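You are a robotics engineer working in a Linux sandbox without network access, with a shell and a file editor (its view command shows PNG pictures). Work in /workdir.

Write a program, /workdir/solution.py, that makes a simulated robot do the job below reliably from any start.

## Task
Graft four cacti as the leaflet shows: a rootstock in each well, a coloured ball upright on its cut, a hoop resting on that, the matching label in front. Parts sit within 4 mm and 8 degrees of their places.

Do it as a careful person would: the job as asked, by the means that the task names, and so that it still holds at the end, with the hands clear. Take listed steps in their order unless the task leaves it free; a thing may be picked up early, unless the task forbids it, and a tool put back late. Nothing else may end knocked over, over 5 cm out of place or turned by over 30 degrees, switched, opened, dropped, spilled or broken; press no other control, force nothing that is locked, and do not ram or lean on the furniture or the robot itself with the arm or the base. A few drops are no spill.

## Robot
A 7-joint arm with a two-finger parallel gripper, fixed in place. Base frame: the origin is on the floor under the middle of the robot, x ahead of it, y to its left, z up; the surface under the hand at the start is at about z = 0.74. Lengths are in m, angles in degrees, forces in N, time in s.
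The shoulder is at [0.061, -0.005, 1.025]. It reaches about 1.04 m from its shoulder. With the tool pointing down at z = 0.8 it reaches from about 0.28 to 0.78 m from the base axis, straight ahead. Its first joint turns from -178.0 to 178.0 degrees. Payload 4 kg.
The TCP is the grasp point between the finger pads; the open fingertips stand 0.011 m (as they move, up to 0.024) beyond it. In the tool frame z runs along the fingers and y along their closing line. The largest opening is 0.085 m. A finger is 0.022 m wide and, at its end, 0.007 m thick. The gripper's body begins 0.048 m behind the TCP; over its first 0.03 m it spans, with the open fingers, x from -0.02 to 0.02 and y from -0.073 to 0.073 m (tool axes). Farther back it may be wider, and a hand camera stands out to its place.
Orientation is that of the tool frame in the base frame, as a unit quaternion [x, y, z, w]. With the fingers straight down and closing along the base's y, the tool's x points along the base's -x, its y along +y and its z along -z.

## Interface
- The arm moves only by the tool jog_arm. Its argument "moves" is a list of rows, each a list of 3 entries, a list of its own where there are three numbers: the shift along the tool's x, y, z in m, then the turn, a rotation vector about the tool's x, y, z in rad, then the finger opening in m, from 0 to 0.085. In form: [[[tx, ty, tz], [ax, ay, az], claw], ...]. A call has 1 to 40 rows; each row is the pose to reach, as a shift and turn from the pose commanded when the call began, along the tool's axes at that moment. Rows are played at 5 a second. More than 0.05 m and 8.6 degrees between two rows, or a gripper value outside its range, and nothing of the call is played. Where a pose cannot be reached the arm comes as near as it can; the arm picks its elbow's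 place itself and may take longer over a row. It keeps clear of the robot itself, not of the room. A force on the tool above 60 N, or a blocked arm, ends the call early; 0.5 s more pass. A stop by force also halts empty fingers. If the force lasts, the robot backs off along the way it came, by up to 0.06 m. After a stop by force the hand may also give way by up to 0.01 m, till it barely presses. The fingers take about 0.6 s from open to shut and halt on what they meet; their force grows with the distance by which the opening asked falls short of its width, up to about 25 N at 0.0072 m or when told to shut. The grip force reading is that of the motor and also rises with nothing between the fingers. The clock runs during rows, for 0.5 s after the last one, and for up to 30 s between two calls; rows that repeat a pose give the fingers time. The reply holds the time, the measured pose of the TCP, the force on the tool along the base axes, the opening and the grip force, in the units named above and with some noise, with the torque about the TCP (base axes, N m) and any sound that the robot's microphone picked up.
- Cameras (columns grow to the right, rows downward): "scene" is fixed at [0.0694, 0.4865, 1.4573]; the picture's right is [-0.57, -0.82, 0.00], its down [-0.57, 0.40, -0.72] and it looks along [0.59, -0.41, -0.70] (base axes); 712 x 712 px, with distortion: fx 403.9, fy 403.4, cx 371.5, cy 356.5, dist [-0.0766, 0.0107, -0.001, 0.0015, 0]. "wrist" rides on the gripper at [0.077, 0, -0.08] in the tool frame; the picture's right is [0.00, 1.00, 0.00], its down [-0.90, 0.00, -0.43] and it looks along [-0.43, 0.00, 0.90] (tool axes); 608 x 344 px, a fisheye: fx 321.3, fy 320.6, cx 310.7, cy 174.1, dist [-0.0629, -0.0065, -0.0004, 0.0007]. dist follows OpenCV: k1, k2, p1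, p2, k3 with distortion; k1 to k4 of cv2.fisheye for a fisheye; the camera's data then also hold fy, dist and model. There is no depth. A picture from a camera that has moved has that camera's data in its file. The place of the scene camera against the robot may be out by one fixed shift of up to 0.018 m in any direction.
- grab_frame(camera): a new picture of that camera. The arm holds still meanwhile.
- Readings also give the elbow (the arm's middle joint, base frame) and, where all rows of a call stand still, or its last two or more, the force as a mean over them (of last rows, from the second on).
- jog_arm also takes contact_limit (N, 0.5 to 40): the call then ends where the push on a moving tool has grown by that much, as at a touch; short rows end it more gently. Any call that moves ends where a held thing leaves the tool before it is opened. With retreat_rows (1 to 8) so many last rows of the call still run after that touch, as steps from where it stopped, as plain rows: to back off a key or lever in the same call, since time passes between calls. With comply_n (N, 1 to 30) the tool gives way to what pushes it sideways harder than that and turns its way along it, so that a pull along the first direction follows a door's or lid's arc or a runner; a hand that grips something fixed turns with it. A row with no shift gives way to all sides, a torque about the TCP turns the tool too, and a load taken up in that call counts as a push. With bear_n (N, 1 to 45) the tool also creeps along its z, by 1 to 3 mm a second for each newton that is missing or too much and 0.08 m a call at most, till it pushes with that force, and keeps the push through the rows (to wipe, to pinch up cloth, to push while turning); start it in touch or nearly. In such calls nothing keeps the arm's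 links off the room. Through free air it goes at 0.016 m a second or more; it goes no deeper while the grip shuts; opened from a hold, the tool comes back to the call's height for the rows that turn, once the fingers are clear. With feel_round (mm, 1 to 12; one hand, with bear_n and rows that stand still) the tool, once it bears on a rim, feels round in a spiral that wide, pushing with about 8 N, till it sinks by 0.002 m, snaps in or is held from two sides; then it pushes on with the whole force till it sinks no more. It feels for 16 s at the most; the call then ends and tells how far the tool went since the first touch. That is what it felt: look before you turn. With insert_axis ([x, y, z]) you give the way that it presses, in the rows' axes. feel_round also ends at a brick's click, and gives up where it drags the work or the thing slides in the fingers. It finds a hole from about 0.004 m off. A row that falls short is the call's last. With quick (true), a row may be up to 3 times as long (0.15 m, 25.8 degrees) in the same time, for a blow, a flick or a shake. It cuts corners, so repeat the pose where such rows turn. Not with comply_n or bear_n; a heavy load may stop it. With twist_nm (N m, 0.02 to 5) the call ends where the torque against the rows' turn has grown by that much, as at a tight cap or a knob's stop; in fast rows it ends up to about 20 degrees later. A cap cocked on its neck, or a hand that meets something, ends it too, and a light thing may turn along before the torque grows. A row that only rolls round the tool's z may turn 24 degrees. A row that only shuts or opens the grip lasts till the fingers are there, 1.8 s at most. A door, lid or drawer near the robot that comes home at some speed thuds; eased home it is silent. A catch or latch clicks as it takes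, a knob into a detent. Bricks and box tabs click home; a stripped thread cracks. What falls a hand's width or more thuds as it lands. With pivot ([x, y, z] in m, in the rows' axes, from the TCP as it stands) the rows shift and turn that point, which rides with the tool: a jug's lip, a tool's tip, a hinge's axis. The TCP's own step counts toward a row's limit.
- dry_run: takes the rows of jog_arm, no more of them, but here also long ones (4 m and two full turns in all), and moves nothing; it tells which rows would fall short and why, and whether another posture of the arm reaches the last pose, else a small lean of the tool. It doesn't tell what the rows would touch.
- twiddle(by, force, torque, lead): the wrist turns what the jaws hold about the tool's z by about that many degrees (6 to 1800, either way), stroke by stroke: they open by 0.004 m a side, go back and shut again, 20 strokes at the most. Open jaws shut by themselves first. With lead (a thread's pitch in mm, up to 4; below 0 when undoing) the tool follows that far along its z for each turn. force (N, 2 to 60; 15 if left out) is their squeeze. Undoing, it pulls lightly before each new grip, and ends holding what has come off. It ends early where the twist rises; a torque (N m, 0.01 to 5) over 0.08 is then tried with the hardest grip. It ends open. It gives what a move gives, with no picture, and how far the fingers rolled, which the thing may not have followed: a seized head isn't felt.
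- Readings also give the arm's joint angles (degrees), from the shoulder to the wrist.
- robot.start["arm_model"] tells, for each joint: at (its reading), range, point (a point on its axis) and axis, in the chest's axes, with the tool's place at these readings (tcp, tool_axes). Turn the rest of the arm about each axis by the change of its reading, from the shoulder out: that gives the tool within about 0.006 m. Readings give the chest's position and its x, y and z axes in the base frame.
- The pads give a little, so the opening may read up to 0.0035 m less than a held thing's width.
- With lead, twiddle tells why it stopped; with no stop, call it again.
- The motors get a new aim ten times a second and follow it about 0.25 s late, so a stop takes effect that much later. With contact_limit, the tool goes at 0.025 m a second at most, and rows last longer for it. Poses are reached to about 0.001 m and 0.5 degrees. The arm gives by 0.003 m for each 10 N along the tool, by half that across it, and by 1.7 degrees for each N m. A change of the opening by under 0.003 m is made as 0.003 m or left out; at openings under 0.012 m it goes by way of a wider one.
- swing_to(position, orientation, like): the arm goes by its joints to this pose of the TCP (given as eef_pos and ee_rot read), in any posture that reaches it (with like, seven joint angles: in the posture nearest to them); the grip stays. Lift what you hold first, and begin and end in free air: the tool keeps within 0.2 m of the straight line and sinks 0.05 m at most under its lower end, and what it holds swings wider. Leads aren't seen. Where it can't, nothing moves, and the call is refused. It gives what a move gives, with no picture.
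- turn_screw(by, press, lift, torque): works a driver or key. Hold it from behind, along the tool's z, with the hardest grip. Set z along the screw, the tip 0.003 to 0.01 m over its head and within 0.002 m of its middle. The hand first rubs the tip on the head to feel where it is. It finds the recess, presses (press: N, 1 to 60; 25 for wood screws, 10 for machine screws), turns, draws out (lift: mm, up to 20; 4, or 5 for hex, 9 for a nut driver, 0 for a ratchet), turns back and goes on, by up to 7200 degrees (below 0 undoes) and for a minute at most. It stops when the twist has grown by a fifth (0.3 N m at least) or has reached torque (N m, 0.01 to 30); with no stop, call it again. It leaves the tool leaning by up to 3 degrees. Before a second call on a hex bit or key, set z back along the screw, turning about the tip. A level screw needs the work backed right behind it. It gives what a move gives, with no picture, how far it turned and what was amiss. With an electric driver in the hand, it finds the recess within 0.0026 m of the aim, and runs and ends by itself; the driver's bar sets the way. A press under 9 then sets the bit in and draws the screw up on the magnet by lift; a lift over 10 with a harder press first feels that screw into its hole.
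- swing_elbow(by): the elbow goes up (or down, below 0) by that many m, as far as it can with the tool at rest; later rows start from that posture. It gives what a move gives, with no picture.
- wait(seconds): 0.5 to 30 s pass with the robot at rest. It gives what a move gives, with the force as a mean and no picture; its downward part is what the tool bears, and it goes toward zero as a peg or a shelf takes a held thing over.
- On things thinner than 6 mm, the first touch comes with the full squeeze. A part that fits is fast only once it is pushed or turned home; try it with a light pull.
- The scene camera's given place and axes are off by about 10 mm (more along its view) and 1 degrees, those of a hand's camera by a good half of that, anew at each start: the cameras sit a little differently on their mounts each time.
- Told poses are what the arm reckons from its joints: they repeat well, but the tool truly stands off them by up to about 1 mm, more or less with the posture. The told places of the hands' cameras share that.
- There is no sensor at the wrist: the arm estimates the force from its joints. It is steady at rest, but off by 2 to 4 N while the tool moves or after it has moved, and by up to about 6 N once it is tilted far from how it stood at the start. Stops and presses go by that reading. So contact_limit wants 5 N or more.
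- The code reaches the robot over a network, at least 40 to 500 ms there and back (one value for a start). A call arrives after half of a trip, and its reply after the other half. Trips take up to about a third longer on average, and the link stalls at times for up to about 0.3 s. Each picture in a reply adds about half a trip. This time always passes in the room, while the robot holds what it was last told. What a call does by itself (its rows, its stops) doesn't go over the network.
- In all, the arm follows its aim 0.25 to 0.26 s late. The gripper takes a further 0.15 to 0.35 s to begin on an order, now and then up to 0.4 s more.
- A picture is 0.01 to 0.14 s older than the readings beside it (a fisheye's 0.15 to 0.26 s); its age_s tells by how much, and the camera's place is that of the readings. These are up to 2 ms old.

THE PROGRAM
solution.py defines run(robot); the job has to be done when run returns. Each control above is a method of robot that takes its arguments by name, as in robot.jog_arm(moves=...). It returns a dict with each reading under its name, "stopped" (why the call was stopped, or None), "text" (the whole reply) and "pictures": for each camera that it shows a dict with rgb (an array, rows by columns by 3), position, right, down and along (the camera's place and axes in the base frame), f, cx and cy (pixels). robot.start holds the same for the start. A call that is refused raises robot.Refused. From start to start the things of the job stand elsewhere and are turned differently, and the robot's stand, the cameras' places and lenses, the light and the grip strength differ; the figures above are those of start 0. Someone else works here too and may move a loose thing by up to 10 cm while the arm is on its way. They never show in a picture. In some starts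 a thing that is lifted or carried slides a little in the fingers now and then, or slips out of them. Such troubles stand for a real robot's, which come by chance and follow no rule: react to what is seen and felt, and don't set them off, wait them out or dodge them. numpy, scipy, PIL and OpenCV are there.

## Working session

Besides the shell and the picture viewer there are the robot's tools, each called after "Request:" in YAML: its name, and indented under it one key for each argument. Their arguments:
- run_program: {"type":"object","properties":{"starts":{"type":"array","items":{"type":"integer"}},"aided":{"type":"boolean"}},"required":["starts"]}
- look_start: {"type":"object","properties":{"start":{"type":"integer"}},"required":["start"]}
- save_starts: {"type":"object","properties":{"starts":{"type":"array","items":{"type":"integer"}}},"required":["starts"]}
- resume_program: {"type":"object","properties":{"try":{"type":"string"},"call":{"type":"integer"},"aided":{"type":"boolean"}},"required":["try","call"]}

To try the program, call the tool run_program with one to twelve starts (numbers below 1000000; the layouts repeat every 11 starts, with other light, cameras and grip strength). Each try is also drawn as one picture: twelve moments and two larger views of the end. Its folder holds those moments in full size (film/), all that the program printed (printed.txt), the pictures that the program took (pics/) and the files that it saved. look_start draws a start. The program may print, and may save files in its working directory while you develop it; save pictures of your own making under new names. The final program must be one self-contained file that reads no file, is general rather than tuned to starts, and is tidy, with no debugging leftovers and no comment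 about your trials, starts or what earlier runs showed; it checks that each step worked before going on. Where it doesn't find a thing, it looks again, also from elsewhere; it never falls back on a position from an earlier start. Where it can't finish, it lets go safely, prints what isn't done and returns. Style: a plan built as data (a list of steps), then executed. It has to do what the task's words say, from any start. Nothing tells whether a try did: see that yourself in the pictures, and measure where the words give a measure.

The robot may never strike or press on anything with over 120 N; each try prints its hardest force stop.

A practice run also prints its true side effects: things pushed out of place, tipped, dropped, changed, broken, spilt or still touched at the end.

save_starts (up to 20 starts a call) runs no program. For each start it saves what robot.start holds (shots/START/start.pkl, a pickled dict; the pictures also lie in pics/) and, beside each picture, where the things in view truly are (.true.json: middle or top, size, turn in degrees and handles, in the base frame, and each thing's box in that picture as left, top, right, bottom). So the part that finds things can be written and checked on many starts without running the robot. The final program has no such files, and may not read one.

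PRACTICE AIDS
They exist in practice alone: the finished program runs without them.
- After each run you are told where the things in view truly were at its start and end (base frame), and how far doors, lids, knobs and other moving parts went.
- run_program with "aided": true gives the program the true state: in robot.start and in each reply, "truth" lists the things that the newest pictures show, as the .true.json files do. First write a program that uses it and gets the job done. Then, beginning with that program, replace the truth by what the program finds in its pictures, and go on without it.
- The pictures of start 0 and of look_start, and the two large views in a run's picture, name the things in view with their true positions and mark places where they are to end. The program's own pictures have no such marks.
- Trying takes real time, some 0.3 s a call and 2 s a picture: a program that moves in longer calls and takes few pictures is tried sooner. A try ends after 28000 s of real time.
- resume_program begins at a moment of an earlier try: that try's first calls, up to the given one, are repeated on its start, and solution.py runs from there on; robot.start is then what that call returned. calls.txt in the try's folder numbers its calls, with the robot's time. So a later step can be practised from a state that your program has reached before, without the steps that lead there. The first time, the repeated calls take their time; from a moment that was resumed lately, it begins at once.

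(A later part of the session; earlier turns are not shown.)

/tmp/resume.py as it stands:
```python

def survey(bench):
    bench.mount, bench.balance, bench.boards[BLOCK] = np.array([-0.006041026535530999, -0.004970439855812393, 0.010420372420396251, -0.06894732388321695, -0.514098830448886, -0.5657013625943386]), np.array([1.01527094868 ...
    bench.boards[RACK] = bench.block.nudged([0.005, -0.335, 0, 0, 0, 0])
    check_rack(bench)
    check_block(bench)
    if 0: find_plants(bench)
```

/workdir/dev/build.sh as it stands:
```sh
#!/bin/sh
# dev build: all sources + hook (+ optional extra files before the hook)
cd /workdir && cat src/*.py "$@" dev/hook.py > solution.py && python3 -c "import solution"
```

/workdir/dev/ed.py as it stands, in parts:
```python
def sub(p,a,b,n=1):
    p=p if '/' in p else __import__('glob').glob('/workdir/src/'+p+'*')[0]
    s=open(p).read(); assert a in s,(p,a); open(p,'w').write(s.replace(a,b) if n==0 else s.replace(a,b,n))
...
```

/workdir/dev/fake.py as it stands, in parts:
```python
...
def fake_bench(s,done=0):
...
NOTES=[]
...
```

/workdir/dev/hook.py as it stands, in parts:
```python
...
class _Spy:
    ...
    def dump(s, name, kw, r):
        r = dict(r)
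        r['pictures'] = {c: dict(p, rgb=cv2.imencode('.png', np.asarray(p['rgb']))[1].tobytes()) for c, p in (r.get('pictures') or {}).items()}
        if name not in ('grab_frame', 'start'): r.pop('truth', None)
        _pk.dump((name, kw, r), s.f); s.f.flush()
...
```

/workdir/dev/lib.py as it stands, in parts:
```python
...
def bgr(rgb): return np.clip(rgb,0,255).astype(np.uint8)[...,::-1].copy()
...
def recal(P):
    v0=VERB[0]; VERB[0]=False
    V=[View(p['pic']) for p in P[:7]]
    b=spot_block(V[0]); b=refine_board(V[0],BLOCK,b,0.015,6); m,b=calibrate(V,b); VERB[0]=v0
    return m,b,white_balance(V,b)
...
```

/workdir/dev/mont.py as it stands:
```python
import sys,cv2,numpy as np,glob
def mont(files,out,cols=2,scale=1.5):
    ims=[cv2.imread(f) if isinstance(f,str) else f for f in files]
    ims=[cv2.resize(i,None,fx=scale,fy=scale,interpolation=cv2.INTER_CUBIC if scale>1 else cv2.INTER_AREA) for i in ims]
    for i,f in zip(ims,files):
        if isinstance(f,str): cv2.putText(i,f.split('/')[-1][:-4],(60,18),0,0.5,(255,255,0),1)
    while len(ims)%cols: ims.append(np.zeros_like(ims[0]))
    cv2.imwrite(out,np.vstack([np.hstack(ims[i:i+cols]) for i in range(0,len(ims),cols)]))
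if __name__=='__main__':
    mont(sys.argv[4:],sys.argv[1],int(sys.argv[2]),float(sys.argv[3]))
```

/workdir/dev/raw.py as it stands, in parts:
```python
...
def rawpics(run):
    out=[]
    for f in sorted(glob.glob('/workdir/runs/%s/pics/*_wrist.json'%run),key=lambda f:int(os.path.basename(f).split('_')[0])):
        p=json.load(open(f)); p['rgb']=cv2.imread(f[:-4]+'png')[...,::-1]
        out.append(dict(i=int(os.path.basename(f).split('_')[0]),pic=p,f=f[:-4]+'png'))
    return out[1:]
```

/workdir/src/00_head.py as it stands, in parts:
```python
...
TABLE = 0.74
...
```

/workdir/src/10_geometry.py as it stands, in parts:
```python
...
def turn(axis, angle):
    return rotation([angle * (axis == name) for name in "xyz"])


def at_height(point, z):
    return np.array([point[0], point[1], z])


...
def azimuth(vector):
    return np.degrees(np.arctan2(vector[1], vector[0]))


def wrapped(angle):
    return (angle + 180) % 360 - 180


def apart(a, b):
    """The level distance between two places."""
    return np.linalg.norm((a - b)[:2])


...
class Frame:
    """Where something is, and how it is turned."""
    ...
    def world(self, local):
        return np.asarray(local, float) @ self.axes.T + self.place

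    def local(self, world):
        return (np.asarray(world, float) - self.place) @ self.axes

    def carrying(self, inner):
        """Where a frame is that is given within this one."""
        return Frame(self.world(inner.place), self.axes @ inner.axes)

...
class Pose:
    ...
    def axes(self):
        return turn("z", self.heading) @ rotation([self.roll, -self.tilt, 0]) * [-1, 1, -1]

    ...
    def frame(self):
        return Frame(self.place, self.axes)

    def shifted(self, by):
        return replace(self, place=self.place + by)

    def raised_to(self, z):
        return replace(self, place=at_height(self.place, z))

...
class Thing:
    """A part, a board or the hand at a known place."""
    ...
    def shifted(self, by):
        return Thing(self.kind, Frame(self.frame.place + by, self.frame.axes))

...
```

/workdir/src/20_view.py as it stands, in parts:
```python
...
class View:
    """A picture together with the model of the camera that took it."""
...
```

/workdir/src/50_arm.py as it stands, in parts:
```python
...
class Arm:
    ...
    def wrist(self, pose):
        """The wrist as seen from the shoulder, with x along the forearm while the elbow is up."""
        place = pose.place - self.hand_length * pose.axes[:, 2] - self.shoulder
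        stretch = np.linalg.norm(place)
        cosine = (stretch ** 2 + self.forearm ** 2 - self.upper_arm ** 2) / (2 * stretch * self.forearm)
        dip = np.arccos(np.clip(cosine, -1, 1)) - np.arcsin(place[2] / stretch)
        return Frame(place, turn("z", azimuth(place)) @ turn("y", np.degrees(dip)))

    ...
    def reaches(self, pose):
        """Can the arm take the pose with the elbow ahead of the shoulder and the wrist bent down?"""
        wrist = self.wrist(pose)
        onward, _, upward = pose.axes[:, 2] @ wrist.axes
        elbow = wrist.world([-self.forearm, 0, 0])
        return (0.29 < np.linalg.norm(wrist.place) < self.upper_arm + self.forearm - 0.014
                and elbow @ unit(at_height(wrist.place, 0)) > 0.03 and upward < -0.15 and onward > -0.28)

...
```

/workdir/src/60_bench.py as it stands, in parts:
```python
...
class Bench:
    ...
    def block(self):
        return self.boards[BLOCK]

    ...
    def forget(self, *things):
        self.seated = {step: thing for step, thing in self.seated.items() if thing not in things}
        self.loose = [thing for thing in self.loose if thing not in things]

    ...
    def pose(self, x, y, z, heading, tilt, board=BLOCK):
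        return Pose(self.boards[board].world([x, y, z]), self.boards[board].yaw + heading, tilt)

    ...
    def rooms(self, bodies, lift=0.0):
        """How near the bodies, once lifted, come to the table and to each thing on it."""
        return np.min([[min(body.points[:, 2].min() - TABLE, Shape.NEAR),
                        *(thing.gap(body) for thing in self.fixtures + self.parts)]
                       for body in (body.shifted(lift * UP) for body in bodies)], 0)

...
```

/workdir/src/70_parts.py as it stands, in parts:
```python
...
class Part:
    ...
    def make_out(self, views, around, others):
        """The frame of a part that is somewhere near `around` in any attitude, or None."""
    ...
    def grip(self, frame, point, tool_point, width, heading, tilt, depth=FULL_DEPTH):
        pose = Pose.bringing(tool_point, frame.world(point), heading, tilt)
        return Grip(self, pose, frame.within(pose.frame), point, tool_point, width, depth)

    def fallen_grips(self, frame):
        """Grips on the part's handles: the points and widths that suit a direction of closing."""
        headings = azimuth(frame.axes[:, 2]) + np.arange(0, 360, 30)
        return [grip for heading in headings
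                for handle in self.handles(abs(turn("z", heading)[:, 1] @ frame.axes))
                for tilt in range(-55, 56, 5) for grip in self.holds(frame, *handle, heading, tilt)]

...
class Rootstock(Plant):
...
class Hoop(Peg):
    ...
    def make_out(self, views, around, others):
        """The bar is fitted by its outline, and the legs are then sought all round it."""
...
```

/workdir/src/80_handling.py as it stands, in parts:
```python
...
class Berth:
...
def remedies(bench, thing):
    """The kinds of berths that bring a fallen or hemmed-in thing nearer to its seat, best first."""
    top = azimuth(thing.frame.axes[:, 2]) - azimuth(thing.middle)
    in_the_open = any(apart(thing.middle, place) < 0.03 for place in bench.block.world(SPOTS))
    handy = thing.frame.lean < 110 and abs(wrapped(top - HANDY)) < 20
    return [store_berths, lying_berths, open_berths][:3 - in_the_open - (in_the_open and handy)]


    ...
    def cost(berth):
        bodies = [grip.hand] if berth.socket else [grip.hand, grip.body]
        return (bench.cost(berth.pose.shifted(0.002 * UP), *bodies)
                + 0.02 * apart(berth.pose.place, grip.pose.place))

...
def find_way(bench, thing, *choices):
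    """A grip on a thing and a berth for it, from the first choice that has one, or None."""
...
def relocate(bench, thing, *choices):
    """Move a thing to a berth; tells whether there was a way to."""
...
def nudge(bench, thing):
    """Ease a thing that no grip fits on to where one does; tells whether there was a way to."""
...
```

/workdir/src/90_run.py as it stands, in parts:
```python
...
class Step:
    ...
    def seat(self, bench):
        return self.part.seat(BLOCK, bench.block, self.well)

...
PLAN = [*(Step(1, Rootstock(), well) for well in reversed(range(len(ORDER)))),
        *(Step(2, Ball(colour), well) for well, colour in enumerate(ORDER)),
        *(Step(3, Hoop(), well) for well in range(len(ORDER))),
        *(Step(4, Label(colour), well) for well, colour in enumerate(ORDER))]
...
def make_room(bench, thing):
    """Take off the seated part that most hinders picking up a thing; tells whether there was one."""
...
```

View /workdir/runs/040_start5001/film.png

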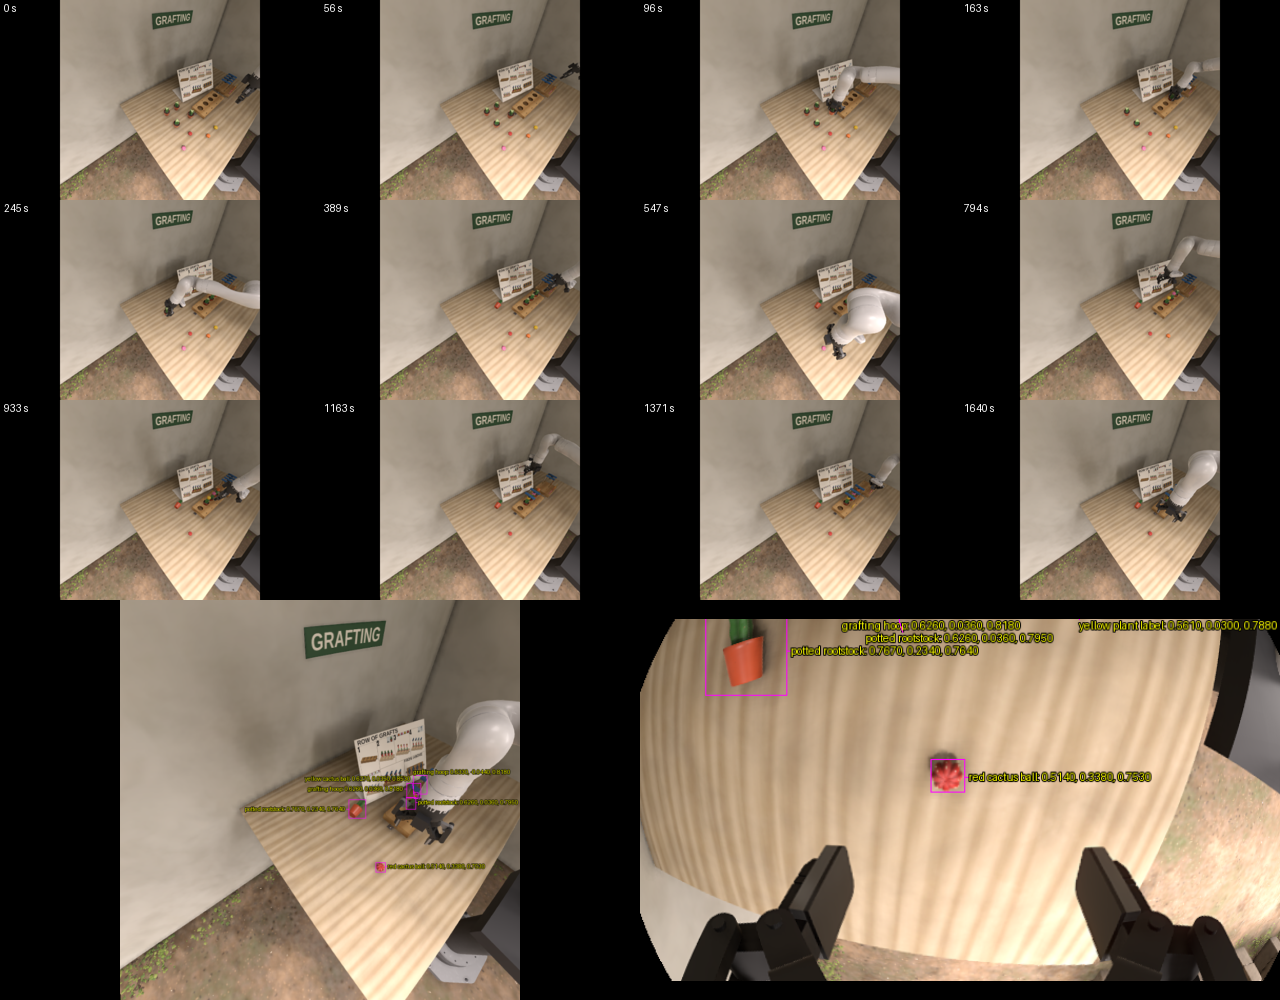

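```bash
cd /workdir; ls runs/040_start5001; cat dev/measure.py; cat dev/rollplan.py; cat dev/fallplan.py; cat dev/resume.py; grep -n "left the tool" runs/040_start5001/calls.txt | head
```

```text
calls.txt
film
film.png
pics
printed.txt
solution.py
import sys,pickle,numpy as np
LAY=pickle.load(open('/workdir/dev/layouts.pkl','rb'))
for line in sys.stdin:
    s,*v=map(int,line.split()); P=np.array(v).reshape(4,4,2)/1000
    p,yaw=LAY[s%11][:2]; c,n=np.cos(np.radians(yaw)),np.sin(np.radians(yaw))
    L=(P-p[:2])@np.array([[c,-n],[n,c]]); row=np.array([.12,.04,-.04,-.12]); out=[]
    for k,(name,x) in enumerate((('pot',0),('ball',0),('hoop',0),('label',-.066))):
        q=L[:,k] if k in(1,3) else L[np.argsort(-L[:,k,1]),k]
        out.append('%s %.1f'%(name,1000*np.hypot(q[:,0]-x,q[:,1]-row).max()))
    print(s,'worst mm:',*out)
# offline: fallen parts that have rolled or slid against something; is there a way?
exec(open('/workdir/dev/lib.py').read()); exec(open('/workdir/dev/fake.py').read())
import time,collections
def job(a):
    name,seed=a; dice=np.random.default_rng(seed); s=[0,2,3,4,6,7,8,9,10,1,5][seed%11]
    done={'pot':0,'ball':4,'hoop':8,'label':12}[name]+dice.integers(4 if s not in(1,5) else 1)
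    if name=='label' and s not in (1,5): done=15
    b=fake_bench(s,done); part=PLAN[done].part
    b.travel=lambda *a:None; b.arm.feel_to=lambda *a:False
    b.loose.remove(min((t for t in b.loose if t.kind==part),key=lambda t:apart(t.frame.place,b.block.place)))
    while True:
        lo,hi={'pot':((-.15,-.2),(.15,.3)),'ball':((-.2,-.2),(.1,.3))}.get(name,((-.22,-.5),(.08,.2))); x,y=dice.uniform(lo,hi)
        lean=dice.choice([0,52,70,89,102,129,180]) if name=='ball' else part.lying_lean
        f=Frame(np.zeros(3),turn('z',dice.uniform(0,360))@turn('x' if name=='hoop' else 'y',lean))
        for level in (TABLE,RACK.top,BLOCK.top):
            t=Thing(part,Frame(b.block.world([x,y,level])-at_height(f.world(part.middle),f.world(part.shape.points)[:,2].min()),f.axes))
            if b.rooms([t]).min()>-1e-4: break
        else: continue
        d=turn('z',dice.uniform(0,360))[:,0]
        for k in range(40):
            if b.rooms([t.shifted(.001*d)]).min()<-1e-4: break
            t=t.shifted(.001*d)
        else: continue
        x,y,_=b.block.local(t.frame.world(part.middle))
        if level==TABLE or min(u.distance(b.block.world([[x,y,level-.002]])) for u in b.fixtures)<0: break
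    g=t.frame; b.loose.append(t); seq=''; t0=time.time()
    for i in range(6):
        if not relocate(b,t,*remedies(b,t)):
            if make_room(b,t): seq+='R'; continue
            if nudge(b,t):
                seq+='N'; t=t.shifted([n for n in NOTES if 'nudge' in n[0]][-1][4]); b.loose.append(t); continue
            seq+='X'; break
        k=[n for n in NOTES if 'relocate' in n[0]][-1][5][0]; seq+='u'*('untilted' in NOTES[-2][0])+k
        if k=='s': break
        t=Thing(part,b.berth.pose.frame.carrying(b.grip.held)); b.loose.append(t)
    return seq,time.time()-t0,'#%d L%d done%d (%.3f %.3f) z%.3f lean%d top%.0f'%(seed,s,done,x,y,level,lean,wrapped(azimuth(g.axes[:,2])-b.block.yaw))
import multiprocessing as mp
with mp.Pool(2) as pool:
    for name in sys.argv[2:]:
        R=pool.map(job,[(name,i) for i in range(int(sys.argv[1]))],1); print(name,collections.Counter(r[0] for r in R),'%.0fs'%max(r[1] for r in R),*[r[0]+' '+r[2] for r in R if r[0][-1]!='s'],sep='\n  ',flush=True)
# offline: random fallen parts, is there a way?
exec(open('/workdir/dev/lib.py').read()); exec(open('/workdir/dev/fake.py').read())
import time,collections
def job(a):
    name,seed=a; dice=np.random.default_rng(seed); s=[0,2,3,4,6,7,8,9,10,1,5][seed%11]
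    done={'pot':0,'ball':4,'hoop':8,'label':12}[name]+dice.integers(4 if s not in(1,5) else 1); b=fake_bench(s,done); part=PLAN[done].part
    b.loose.remove(min((t for t in b.loose if t.kind==part),key=lambda t:apart(t.frame.place,b.block.place)))
    while True:
        lo,hi={'pot':((-.15,-.2),(.15,.4)),'ball':((-.24,-.2),(.1,.45))}.get(name,((-.22,-.5),(.08,.2))); x,y=dice.uniform(lo,hi)
        lean=dice.choice([52,70,89,102,129,180]) if name=='ball' else part.lying_lean
        f=Frame(np.zeros(3),turn('z',dice.uniform(0,360))@turn('x' if name=='hoop' else 'y',lean))
        for level in (TABLE,RACK.top,BLOCK.top):
            g=Frame(b.block.world([x,y,level])-at_height(f.world(part.middle),f.world(part.shape.points)[:,2].min()),f.axes)
            if b.rooms([Thing(part,g)]).min()>-1e-4: break
        else: continue
        if level==TABLE or min(t.distance(b.block.world([[x,y,level-.002]])) for t in b.fixtures)<0: break
    t=Thing(part,g); b.loose.append(t); seq=''; t0=time.time()
    for i in range(4):
        if not relocate(b,t,*remedies(b,t)): seq+='X'; break
        k=[n for n in NOTES if 'relocate' in n[0]][-1][5][0]; seq+=k
        if k=='s': break
        t=Thing(part,b.berth.pose.frame.carrying(b.grip.held)); b.loose.append(t)
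    return seq,time.time()-t0,'L%d done%d (%.3f %.3f) z%.3f lean%d top%.0f'%(s,done,x,y,level,lean,wrapped(azimuth(g.axes[:,2])-b.block.yaw))
import multiprocessing as mp
with mp.Pool(2) as pool:
    for name in sys.argv[2:]:
        R=pool.map(job,[(name,i) for i in range(int(sys.argv[1]))],1); print(name,collections.Counter(r[0] for r in R),'%.0fs'%max(r[1] for r in R),*[r[0]+' '+r[2] for r in R if r[0][-1]!='s'],sep='\n  ',flush=True)
# python3 dev/resume.py run : dev build that begins in the middle of that run
exec(open('/workdir/dev/lib.py').read()); exec(open('/workdir/dev/raw.py').read())
P=rawpics(sys.argv[1])
try: m,b,bal=recal(P)
except Exception: m,b,bal=recal(P[1:])
open('/tmp/resume.py','w').write('''
def survey(bench):
    bench.mount, bench.balance, bench.boards[BLOCK] = np.array(%r), np.array(%r), Frame.upright(*%r)
    bench.boards[RACK] = bench.block.nudged([0.005, -0.335, 0, 0, 0, 0])
    note('calib', 0, bench.block); check_rack(bench)
    check_block(bench)
    if %d: find_plants(bench)
'''%(m.tolist(),bal.tolist(),[*b.place[:2].tolist(),float(b.yaw)],len(sys.argv)>2))
os.system('/workdir/dev/build.sh /tmp/resume.py')
```

```bash
cd /workdir && cat dev/raw.py dev/tmp.py dev/fake.py dev/lib.py; awk '{print $1,$2,$3,$4,$5,$6}' runs/040_start5001/calls.txt | sed -n 60,150p | cut -c1-60 | paste - - - | column -t -s$'\t' | cut -c1-200; ls runs/040_start5001/pics | wc -l
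```

```text
# loader for the pictures of unaided runs
def rawpics(run):
    out=[]
    for f in sorted(glob.glob('/workdir/runs/%s/pics/*_wrist.json'%run),key=lambda f:int(os.path.basename(f).split('_')[0])):
        p=json.load(open(f)); p['rgb']=cv2.imread(f[:-4]+'png')[...,::-1]
        out.append(dict(i=int(os.path.basename(f).split('_')[0]),pic=p,f=f[:-4]+'png'))
    return out[1:]
exec(open('/workdir/dev/lib.py').read()); exec(open('/workdir/dev/raw.py').read())
P=rawpics(sys.argv[1]); m,b,bal=recal(P); print(b)
lo,hi=map(int,sys.argv[2:4])
for k,p in enumerate(P):
    if lo<=k<hi:
        v=View(p['pic'],m,bal); print(k,p['i'],(b.local(v.place)*1000).round(),'az %.0f'%wrapped(azimuth(v.axes[:,0])-b.yaw+90))
# offline planning bench with a perfect fake robot
LAY=pickle.load(open('/workdir/dev/layouts.pkl','rb'))
class FakeRobot:
    Refused=RuntimeError
    def __init__(s,start): s.start=start
def kind_of(t):
    n=t['name']; c=n.split()[0]
    return Rootstock() if 'root' in n else Hoop() if 'hoop' in n else Ball(c) if 'ball' in n else Label(c)
def fake_bench(s,done=0):
    p,yaw,T,start=LAY[s]; b=Bench(FakeRobot(start)); b.boards[BLOCK]=Frame.upright(*p[:2],yaw); b.boards[RACK]=b.block.nudged([.0048,-.335,0,0,0,0])
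    for t in T:
        k=kind_of(t); z={Rootstock:.785,Ball:.751,Hoop:.874,Label:.802}[type(k)]
        b.loose.append(Thing(k,Frame.upright(*t['centre'][:2],yaw,z)))
    for st in PLAN[:done]:
        t=min((t for t in b.loose if t.kind==st.part),key=lambda t:apart(t.frame.place,b.block.place)); b.loose.remove(t)
        b.seated[st]=Thing(st.part,st.part.seat(BLOCK,b.block,st.well))
    b.log=[]
    def move(*goals,speed=.2,beyond=25):
        fr,last=b.arm.path(b.arm.pose,goals,speed,beyond); h=b.arm.pose.heading
        for g in goals:
            g=b.arm.wound(g,h,beyond); b.log.append(((np.linalg.norm(b.arm.wrist(g).place),b.arm.reaches(g)),g.heading-h)); h=g.heading
        b.arm.pose=last
    b.arm.move=move
    return b
def pick(b,thing,grip): b.arm.pose=b.arm.wound(grip.pose,0); b.arm.load=grip; b.grip=grip; b.log=[]
def deliver(b,berth):
    arm,part,held=b.arm,b.arm.load.part,b.arm.load.held; b.berth=berth
    start,end=(pose.frame.carrying(held).within(b.block) for pose in (arm.pose,berth.pose))
    b.carry(berth.pose.shifted(part.hover*UP),part.corners(start,end))
NOTES=[]
def note(*a): NOTES.append(a)
import glob,pickle,sys,os,json
import numpy as np, cv2
sys.path.insert(0,'/workdir/dev')
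from mont import mont
np.set_printoptions(precision=4,suppress=True,linewidth=200)
def note(*a):
    if VERB[0]: print(*a)
VERB=[True]
def truly(*a): return ""
for f in sorted(glob.glob('/workdir/src/*.py')):
    exec(compile(open(f).read(),f,'exec'),globals())
Frame.__repr__ = lambda s: 'F(%.4f %.4f %.4f y%.1f l%.1f)' % (*s.place, s.yaw, s.lean)
Pose.__repr__ = lambda s: 'P(%.4f %.4f %.4f h%.1f t%.1f)' % (*s.place, s.heading, s.tilt)
def load(run):
    out=[]
    with open('/workdir/runs/%s/log.pkl'%run,'rb') as f:
        while True:
            try: n,kw,r=pickle.load(f)
            except EOFError: break
            for c,p in r.get('pictures',{}).items():
                p['rgb']=cv2.imdecode(np.frombuffer(p['rgb'],np.uint8),1)
            out.append((n,kw,r))
    return out
def pics(run):
    L=load(run); out=[]; last=L[0][2]
    for i,(n,kw,r) in enumerate(L):
        if 'eef_pos' in r: last=r
        if n=='grab_frame' and 'wrist' in r['pictures']:
            out.append(dict(i=i,pic=r['pictures']['wrist'],reading=last,truth=r.get('truth')))
    import re
    n=[int(x) for x in re.findall(r'pic (\d+)',open('/workdir/runs/%s/out.txt'%run).read().split('calib')[0])][-7:]
    return L,[p for p in out if p['i']>=n[0]]
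def bgr(rgb): return np.clip(rgb,0,255).astype(np.uint8)[...,::-1].copy()
def draw(im,view,frame,shape,col=(0,255,0),k=1):
    for s in shape.solids:
        p,n=silhouette(view,frame,s)
        for q in (view.project(frame.world(p))+.5)*k-.5: cv2.circle(im,tuple(np.round(q).astype(int)),0 if k<2 else 1,col,-1)
def recal(P):
    v0=VERB[0]; VERB[0]=False
    V=[View(p['pic']) for p in P[:7]]
    b=spot_block(V[0]); b=refine_board(V[0],BLOCK,b,0.015,6); m,b=calibrate(V,b); VERB[0]=v0
    return m,b,white_balance(V,b)
def hand(p): return Frame(np.array(p['reading']['eef_pos']),Rotation.from_quat(p['reading']['ee_rot']).as_matrix())
def nearest(p,key,at):
    T=[t for t in p['truth'] if key in t['name']]
    return min(T,key=lambda t:np.linalg.norm((np.array(t['centre'])-at)[:2])) if T else None
def boards(b): return [Thing(BLOCK,b),Thing(RACK,b.nudged([.005,-.335,0,0,0,0]))]
def kind_of(t):
    n=t['name']; c=n.split()[0]
    return Rootstock() if 'root' in n else Hoop() if 'hoop' in n else Ball(c) if 'ball' in n else Label(c)
MID={'Rootstock':0,'Ball':.002,'Hoop':-.062,'Label':-.02}
OLD=['009_start0']+['010_start%d'%s for s in range(1,7)]+['011_start%d'%s for s in range(7,13)]
def show(view,part,frames,half=40,k=4,others=(),reach=0.003):
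    c=view.project(frames[0].world(part.middle)); x0,y0=np.round(c-half).astype(int)
    M=np.float32([[k,0,-x0*k+(k-1)/2],[0,k,-y0*k+(k-1)/2]]); im=cv2.warpAffine(bgr(view.rgb),M,(2*half*k,2*half*k),flags=cv2.INTER_CUBIC)
    for f,col in zip(frames,[(0,255,0),(255,255,0),(255,0,255)]):
        for s in part.shape.solids:
            p,n=silhouette(view,f,s); w=f.world(p); px=view.project(w)
            vis=~view.hidden(w+0.0005*n@view.axes[:,:2].T,[Thing(part,f),*others])
            for q in px[vis]@M[:,:2].T+M[:,2]: cv2.circle(im,tuple(np.round(q).astype(int)),1 if k>2 else 0,col,-1)
    return im
def true_things(P,b,skip):
    out=[]
    for t in {(t['name'],tuple(np.round(t['centre'],3))):t for p in P for t in p['truth']}.values():
        k=kind_of(t)
        if t['tilt']<5 and not (skip and t['centre']==skip['centre']): out.append(Thing(k,Frame.upright(*t['centre'][:2],b.yaw,t['centre'][2]-MID[type(k).__name__])))
    return out
404bash: column: command not found
```

```bash
cd /workdir && export OMP_NUM_THREADS=1; python3 dev/tmp.py 040_start5001 24 50
```

```text
F(0.6291 -0.0035 0.0000 y4.1 l0.0)
24 95 [ -88.  230. 1065.] az -79
25 98 [ 55. 317. 961.] az -64
26 102 [ 56. 317. 876.] az -64
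27 106 [  0. -32. 931.] az -89
28 115 [-158.   71. 1002.] az -179
29 118 [-159.  -70. 1002.] az -179
30 120 [ -88.  229. 1064.] az -79
31 122 [ 97. 290. 933.] az -124
32 127 [ 96. 291. 849.] az -124
33 135 [-157.   69. 1003.] az -179
34 137 [-158.  -69. 1003.] az -179
35 140 [ -88.  230. 1065.] az -80
36 142 [  52.  255. 1034.] az -59
37 145 [ 106.  199. 1035.] az -59
38 148 [  18.   59. 1026.] az -119
39 153 [ -26.  290. 1026.] az -180
40 155 [ 107.  200. 1024.] az -60
41 159 [ 176.  299. 1024.] az 0
42 162 [ 211.  124. 1024.] az 1
43 168 [-159.   72. 1000.] az -180
44 170 [-158.  -69. 1001.] az -180
45 172 [ -89.  230. 1065.] az -79
46 177 [-158.   71. 1002.] az -179
47 180 [-159.  -69. 1003.] az -179
48 182 [ -89.  230. 1066.] az -79
49 186 [-158.   71. 1001.] az -179
```

```bash
cd /workdir && export OMP_NUM_THREADS=1; cat > /tmp/a.py <<'E'
exec(open('/workdir/dev/lib.py').read()); exec(open('/workdir/dev/raw.py').read()); exec(open('/workdir/dev/fake.py').read())
P=rawpics('040_start5001'); m,blk,bal=recal(P)
b=fake_bench(5001%11,3); print(b.block,blk)
b.forget(*[t for t in b.loose if t.kind==Rootstock()])
V=[View(p['pic'],m,bal,b.fixtures) for p in P[38:43]]
f=Rootstock().make_out(V,np.array([.767,.234,.77]),b.parts); print(f,f.axes[:,2],azimuth(f.axes[:,2]),azimuth(f.place))
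pickle.dump((f.place,f.axes),open('/tmp/f.pkl','wb'))
t=Thing(Rootstock(),f); b.loose.append(t)
for g in t.kind.fallen_grips(f):
    p=g.pose; ab=p.raised_to(max(p.place[2]+.06,.9))
    print(p,b.arm.reaches(p),b.arm.reaches(ab),'%.3f'%np.linalg.norm(b.arm.wrist(p).place),b.cost(p,g.hand),g.upright_tilt)
print(find_way(b,t,*remedies(b,t)))
print(b.arm.upper_arm+b.arm.forearm,b.arm.shoulder)
cv2.imwrite('v/a.png',np.vstack([np.hstack([bgr(View(P[k]['pic']).rgb) for k in ks]) for ks in ((32,38),(39,40),(41,42))]))
E
python3 /tmp/a.py
```

```text
F(0.6294 -0.0051 0.0000 y4.4 l0.0) F(0.6291 -0.0035 0.0000 y4.1 l0.0)
F(0.7665 0.2344 0.7620 y-165.2 l87.6) [ 0.2647 -0.9634  0.0421] -74.63698168298458 17.00666758388881
P(0.7691 0.2252 0.7687 h-74.6 t-55.0) False False 0.780 inf 32.58709202219122
P(0.7689 0.2258 0.7695 h-74.6 t-50.0) False False 0.774 inf 37.58709202219123
P(0.7687 0.2265 0.7703 h-74.6 t-45.0) False False 0.768 inf 42.58709202219123
P(0.7685 0.2272 0.7710 h-74.6 t-40.0) False False 0.762 inf 47.58709202219122
P(0.7683 0.2280 0.7716 h-74.6 t-35.0) False False 0.757 inf 52.58709202219123
P(0.7681 0.2288 0.7721 h-74.6 t-30.0) False False 0.753 inf 57.587092022191236
P(0.7678 0.2297 0.7726 h-74.6 t-25.0) False False 0.750 inf 62.58709202219123
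P(0.7676 0.2306 0.7730 h-74.6 t-20.0) False False 0.748 inf 67.58709202219123
P(0.7673 0.2315 0.7733 h-74.6 t-15.0) False False 0.746 inf 72.58709202219123
P(0.7671 0.2325 0.7735 h-74.6 t-10.0) False False 0.746 inf 77.58709202219123
P(0.7668 0.2335 0.7737 h-74.6 t-5.0) False False 0.746 inf 82.58709202219121
P(0.7665 0.2344 0.7737 h-74.6 t0.0) False False 0.747 inf 87.58709202219123
P(0.7663 0.2354 0.7737 h-74.6 t5.0) False False 0.749 inf 92.58709202219121
P(0.7660 0.2364 0.7735 h-74.6 t10.0) False False 0.751 inf 97.58709202219123
P(0.7657 0.2374 0.7733 h-74.6 t15.0) False False 0.755 inf 102.58709202219121
P(0.7655 0.2383 0.7730 h-74.6 t20.0) False False 0.759 inf 107.58709202219121
P(0.7652 0.2392 0.7726 h-74.6 t25.0) False False 0.764 inf 112.58709202219123
P(0.7650 0.2401 0.7721 h-74.6 t30.0) False False 0.770 inf 117.58709202219123
P(0.7648 0.2409 0.7716 h-74.6 t35.0) False False 0.776 inf 122.58709202219123
P(0.7645 0.2417 0.7710 h-74.6 t40.0) False False 0.783 inf 127.58709202219121
P(0.7643 0.2424 0.7703 h-74.6 t45.0) False False 0.790 inf 132.5870920221912
P(0.7642 0.2431 0.7695 h-74.6 t50.0) False False 0.798 inf 137.5870920221912
P(0.7640 0.2437 0.7687 h-74.6 t55.0) False False 0.806 inf 142.58709202219123
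P(0.7640 0.2437 0.7687 h105.4 t-55.0) False False 0.806 inf -142.58709202219123
P(0.7642 0.2431 0.7695 h105.4 t-50.0) False False 0.798 inf -137.5870920221912
P(0.7643 0.2424 0.7703 h105.4 t-45.0) False False 0.790 inf -132.5870920221912
P(0.7645 0.2417 0.7710 h105.4 t-40.0) False False 0.783 inf -127.58709202219121
P(0.7648 0.2409 0.7716 h105.4 t-35.0) False False 0.776 inf -122.58709202219123
P(0.7650 0.2401 0.7721 h105.4 t-30.0) False False 0.770 inf -117.58709202219123
P(0.7652 0.2392 0.7726 h105.4 t-25.0) False False 0.764 inf -112.58709202219123
P(0.7655 0.2383 0.7730 h105.4 t-20.0) False False 0.759 inf -107.58709202219121
P(0.7657 0.2374 0.7733 h105.4 t-15.0) False False 0.755 inf -102.58709202219121
P(0.7660 0.2364 0.7735 h105.4 t-10.0) False False 0.751 inf -97.58709202219123
P(0.7663 0.2354 0.7737 h105.4 t-5.0) False False 0.749 inf -92.58709202219121
P(0.7665 0.2344 0.7737 h105.4 t0.0) False False 0.747 inf -87.58709202219123
P(0.7668 0.2335 0.7737 h105.4 t5.0) False False 0.746 inf -82.58709202219121
P(0.7671 0.2325 0.7735 h105.4 t10.0) False False 0.746 inf -77.58709202219123
P(0.7673 0.2315 0.7733 h105.4 t15.0) False False 0.746 inf -72.58709202219123
P(0.7676 0.2306 0.7730 h105.4 t20.0) False False 0.748 inf -67.58709202219123
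P(0.7678 0.2297 0.7726 h105.4 t25.0) False False 0.750 inf -62.58709202219123
P(0.7681 0.2288 0.7721 h105.4 t30.0) False False 0.753 inf -57.587092022191236
P(0.7683 0.2280 0.7716 h105.4 t35.0) False False 0.757 inf -52.58709202219123
P(0.7685 0.2272 0.7710 h105.4 t40.0) False False 0.762 inf -47.58709202219122
P(0.7687 0.2265 0.7703 h105.4 t45.0) False False 0.768 inf -42.58709202219123
P(0.7689 0.2258 0.7695 h105.4 t50.0) False False 0.774 inf -37.58709202219123
P(0.7691 0.2252 0.7687 h105.4 t55.0) False False 0.780 inf -32.58709202219122
None
0.7351866684668898 [ 0.06   -0.0002  1.0247]
```

View /workdir/v/a.png

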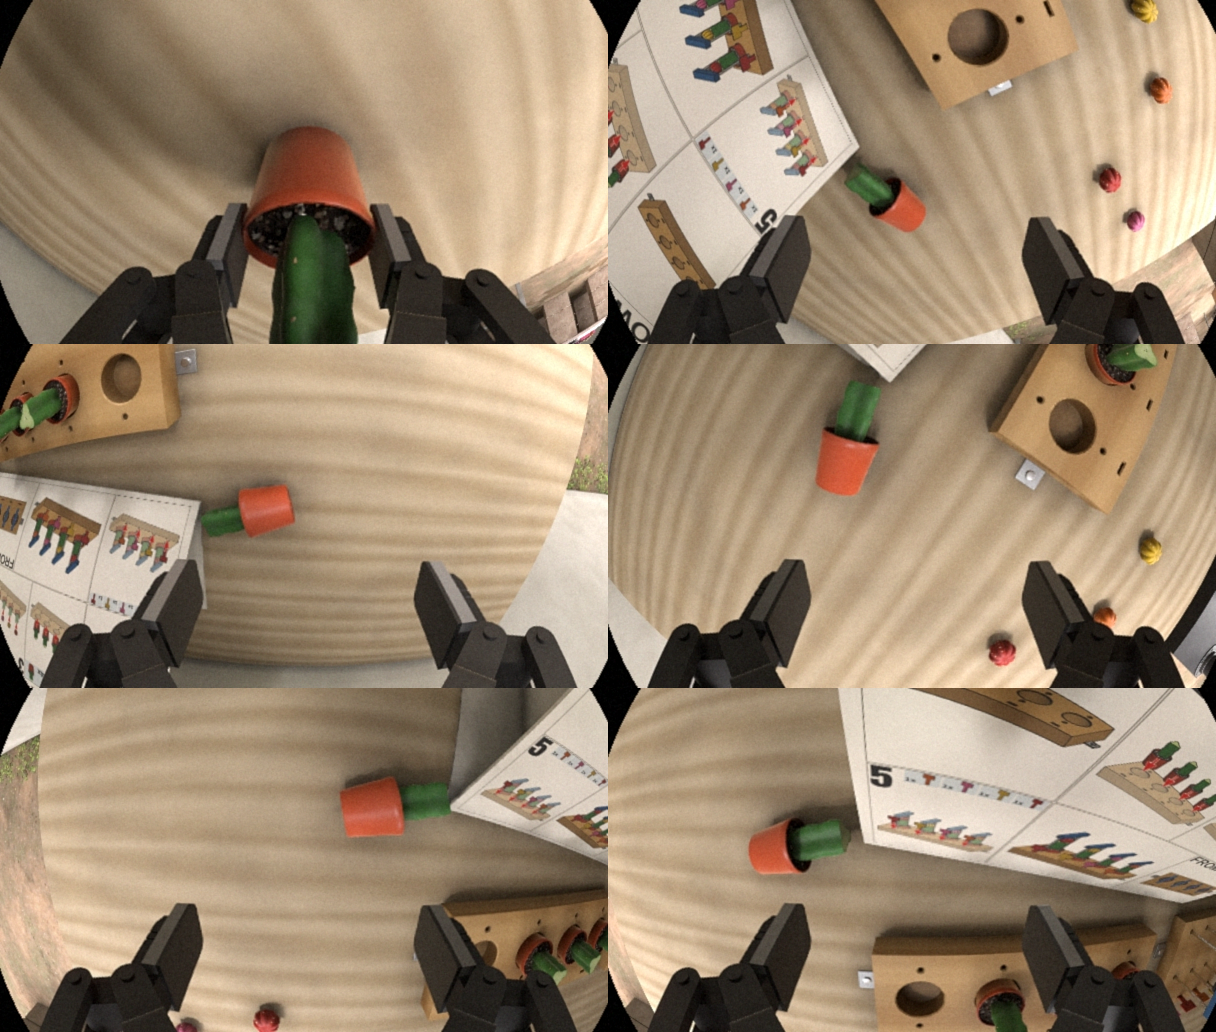

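```bash
cd /workdir && rm -rf bak/src8 && cp -r src bak/src8 && grep -n "DEV" src/*.py | cut -c1-220; sed -n '/def carry/,$p' src/60_bench.py; cat dev/ed.py
```

```text
src/30_block.py:121:    note('calib', np.round(mount[:3] * 1000, 1), np.round(mount[3:], 2), block, [len(s[1]) for s in sightings], np.sqrt(np.mean(fit.fun ** 2)))  # DEV
src/50_arm.py:165:                note('  miss', miss.place, miss.turning, last, self.twist(last), self.reading['joint angles'])  # DEV
src/60_bench.py:165:            note('  !! cramped', arm.reading['joint angles'])  # DEV
src/60_bench.py:191:            note('  !! untilted')  # DEV
src/60_bench.py:198:        note('  carry lift', lift, poses[0], poses[-1])  # DEV
src/70_parts.py:135:        note('   fit', self, len(views), frame, support, 'moved', (frame.place - guess.place) * 1000, truly(self, frame))  # DEV
src/70_parts.py:158:        note('   fits', fits)  # DEV
src/70_parts.py:209:        note('   shows', self.shows(view, frame))  # DEV
src/70_parts.py:225:        note('  board', (frame.place - bench.boards[board].place) * 1000, truly(self, arm.hand.carrying(arm.load.held)))  # DEV
src/70_parts.py:230:        note('  met', met, (arm.hand.place - goal.place) * 1000)  # DEV
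src/70_parts.py:301:        note('  settle', (frame.within(arm.hand).place - arm.load.held.place) * 1000)  # DEV
src/70_parts.py:312:            note('  board', (frame.place - bench.boards[board].place) * 1000, seen, truly(self, seen))  # DEV
src/70_parts.py:321:            note('  !! missed', (arm.hand.place - goal.place) * 1000, arm.reading['wrist_force'])  # DEV
src/70_parts.py:334:        note('  met', met, (arm.hand.place - goal.place) * 1000)  # DEV
src/70_parts.py:359:            note('   fit', self, len(views), frame, support)  # DEV
src/80_handling.py:76:    note('  width', width, arm.reading['grasp_force'], arm.reading['wrist_force'])  # DEV
src/80_handling.py:96:        note('  grazed', (arm.hand.place - pose.place) * 1000, arm.reading['wrist_force'])  # DEV
src/80_handling.py:121:        note('  down', (arm.hand.place - berth.pose.place) * 1000)  # DEV
src/80_handling.py:136:            note('  relocate', part, thing.frame, grip.pose, grip.width, berths_for.__name__, berth.pose, berth.socket[1:])  # DEV
src/80_handling.py:138:    note('  no way', part, thing.frame, len(grips))  # DEV
src/80_handling.py:180:            note('  nudge', thing.kind, thing.frame, pose, length * onward)  # DEV
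src/85_stock.py:29:            note('  rack', rack, np.array(shifts) * 1000)  # DEV
src/85_stock.py:52:                    note('  spotted', part, frame, truly(part, frame))  # DEV
src/85_stock.py:80:        note('  rack', bench.boards[RACK].within(bench.block))  # DEV
src/85_stock.py:105:        note('  examined', part, place, None, frame)  # DEV
src/85_stock.py:108:    note('  examined', part, place, frame, frame and truly(part, frame))  # DEV
src/85_stock.py:155:            note('  !! missing', part, [str(step) for step in doubtful])  # DEV
src/90_run.py:107:            note('  TROUBLE', trouble)  # DEV
src/90_run.py:124:            note('==', step)  # DEV
src/90_run.py:129:            note('  TROUBLE', trouble, '' if isinstance(trouble, Trouble) else _tb.format_exc())  # DEV
src/90_run.py:140:        note('  TROUBLE', trouble)  # DEV
    def carry(self, goal, corners):
        """Take the held part round corners (x, y in the block's frame) to a pose, as low as is safe."""
        arm, load = self.arm, self.arm.load

        def room(hand):
            sagging = load.body.carried_by(hand).shifted(-load.part.slide * UP)
            return self.rooms([load.hand.carried_by(hand), sagging]).min()

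        def way(lift, attitudes):
            first = arm.pose.shifted(lift * UP)
            last = goal.raised_to(max(goal.place[2], first.place[2]))
            turns = [Pose.bringing(load.held.place, self.block.world([*corner, 0]), pose.heading, pose.tilt)
                     for corner, pose in zip(corners, np.repeat(attitudes, len(corners) // 2))]
            return [first, *(pose.raised_to(first.place[2]) for pose in turns),
                    *(pose.raised_to(last.place[2]) for pose in turns[-1:]), last]

        def all_along(poses, holds):
            return all(map(holds, arm.path(poses[0], poses[1:], 0.05)[0]))

        attitudes = [arm.pose, goal]
        if not all_along(way(load.part.hover, attitudes), arm.reaches):
            note('  !! untilted')  # DEV
            attitudes = [replace(pose, tilt=0) for pose in attitudes]
        enough = min(0.003, room(goal.frame) - 0.002)
        for lift in load.part.hover + np.arange(0, 0.2, 0.006):
            poses = way(lift, attitudes)
            if all_along(poses, lambda hand: room(hand) > enough):
                break
        note('  carry lift', lift, poses[0], poses[-1])  # DEV
        arm.move(poses[0], speed=0.05)
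        arm.move(*poses[1:], goal, speed=0.12)
def sub(p,a,b,n=1):
    p=p if '/' in p else __import__('glob').glob('/workdir/src/'+p+'*')[0]
    s=open(p).read(); assert a in s,(p,a); open(p,'w').write(s.replace(a,b) if n==0 else s.replace(a,b,n))
def between(p,a,b,new):
    p=p if '/' in p else __import__('glob').glob('/workdir/src/'+p+'*')[0]
    s=open(p).read(); i=s.index(a); j=s.index(b,i) if b else len(s); open(p,'w').write(s[:i]+new+s[j:])
```

```bash
cd /workdir && export OMP_NUM_THREADS=1; cat > dev/farplan.py <<'E'
# offline: plants dropped near where they stood; is there a way, and is the way within reach?
exec(open('/workdir/dev/lib.py').read()); exec(open('/workdir/dev/fake.py').read())
import time,collections
def job(a):
    name,seed=a; dice=np.random.default_rng(seed); s=seed%11
    done={'pot':0,'ball':4}[name]+dice.integers(2 if name=='pot' else 0,4)
    b=fake_bench(s,done); part=PLAN[done].part
    def travel(p,*a): b.arm.pose=p
    b.travel=travel; b.arm.feel_to=lambda *a:False
    t0=min((t for t in b.loose if t.kind==part),key=lambda t:apart(t.frame.place,b.block.place)); b.loose.remove(t0)
    while True:
        p=t0.frame.place+dice.uniform(0,.3)*(PLAN[done].seat(b).place-t0.frame.place)+dice.normal(0,.05 if name=='pot' else .1,3)
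        lean=dice.choice([0,52,70,89,102,129,180]) if name=='ball' else dice.choice([0,84,87,87,87])
        f=Frame(np.zeros(3),turn('z',dice.uniform(0,360))@turn('y',lean))
        t=Thing(part,Frame(at_height(p,TABLE)-at_height(f.world(part.middle),f.world(part.shape.points)[:,2].min()),f.axes))
        if b.rooms([t]).min()>-1e-4: break
    x,y,_=b.block.local(p); g=t.frame; b.loose.append(t); seq=''; t0=time.time()
    for i in range(6):
        b.log=[]; b.frames=[]
        if not relocate(b,t,*remedies(b,t)):
            if make_room(b,t): seq+='R'; continue
            if nudge(b,t):
                seq+='N'; t=t.shifted([n for n in NOTES if 'nudge' in n[0]][-1][4]); b.loose.append(t); continue
            seq+='X'; break
        k=[n for n in NOTES if 'relocate' in n[0]][-1][5][0]; seq+='!'*bool(max(np.linalg.norm(b.arm.wrist(f).place) for f in b.frames)>.728)+k
        if k=='s': break
        t=Thing(part,b.berth.pose.frame.carrying(b.grip.held)); b.loose.append(t)
    return seq,time.time()-t0,'#%d L%d done%d (%.3f %.3f) r%.3f lean%d top%.0f'%(seed,s,done,x,y,np.hypot(*p[:2]),lean,wrapped(azimuth(g.axes[:,2])-azimuth(p)))
import multiprocessing as mp
with mp.Pool(2) as pool:
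    for name in sys.argv[2:]:
        R=pool.map(job,[(name,i) for i in range(int(sys.argv[1]))],1); print(name,collections.Counter(r[0] for r in R),'%.0fs'%max(r[1] for r in R),*[r[0]+' '+r[2] for r in R if r[0][-1]!='s' or '!' in r[0]],sep='\n  ',flush=True)
E
python3 - <<'E'
exec(open('dev/ed.py').read())
sub('dev/fake.py',"h=b.arm.pose.heading\n","h=b.arm.pose.heading; b.frames+=fr\n")
sub('dev/fake.py',"    b.log=[]\n","    b.log=[]; b.frames=[]\n")
E
time python3 dev/farplan.py 110 pot ball
```

```text
pot
  Counter({'s': 65, 'ls': 30, 'X': 13, 'Ns': 2})
  5s
  X #2 L2 done3 (0.205 0.247) r0.876 lean84 top-64
  X #55 L0 done3 (0.087 0.361) r0.792 lean87 top-102
  X #56 L1 done2 (0.277 0.280) r0.864 lean87 top79
  X #57 L2 done2 (0.025 0.400) r0.787 lean87 top75
  X #58 L3 done3 (0.205 0.294) r0.843 lean87 top88
  X #69 L3 done2 (0.149 0.298) r0.792 lean87 top-77
  X #72 L6 done3 (0.175 0.296) r0.772 lean87 top99
  X #73 L7 done3 (0.122 0.366) r0.811 lean87 top-79
  X #75 L9 done3 (0.230 0.299) r0.873 lean84 top-98
  X #77 L0 done2 (0.166 0.275) r0.834 lean87 top136
  X #79 L2 done2 (0.071 0.334) r0.790 lean87 top70
  X #80 L3 done3 (0.196 0.268) r0.827 lean87 top73
  X #86 L9 done3 (0.239 0.315) r0.887 lean87 top-84
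ball
  Counter({'ls': 58, 's': 45, 'os': 4, 'ols': 3})
  7s
real	4m58.865s
user	9m49.253s
sys	0m1.696s
```

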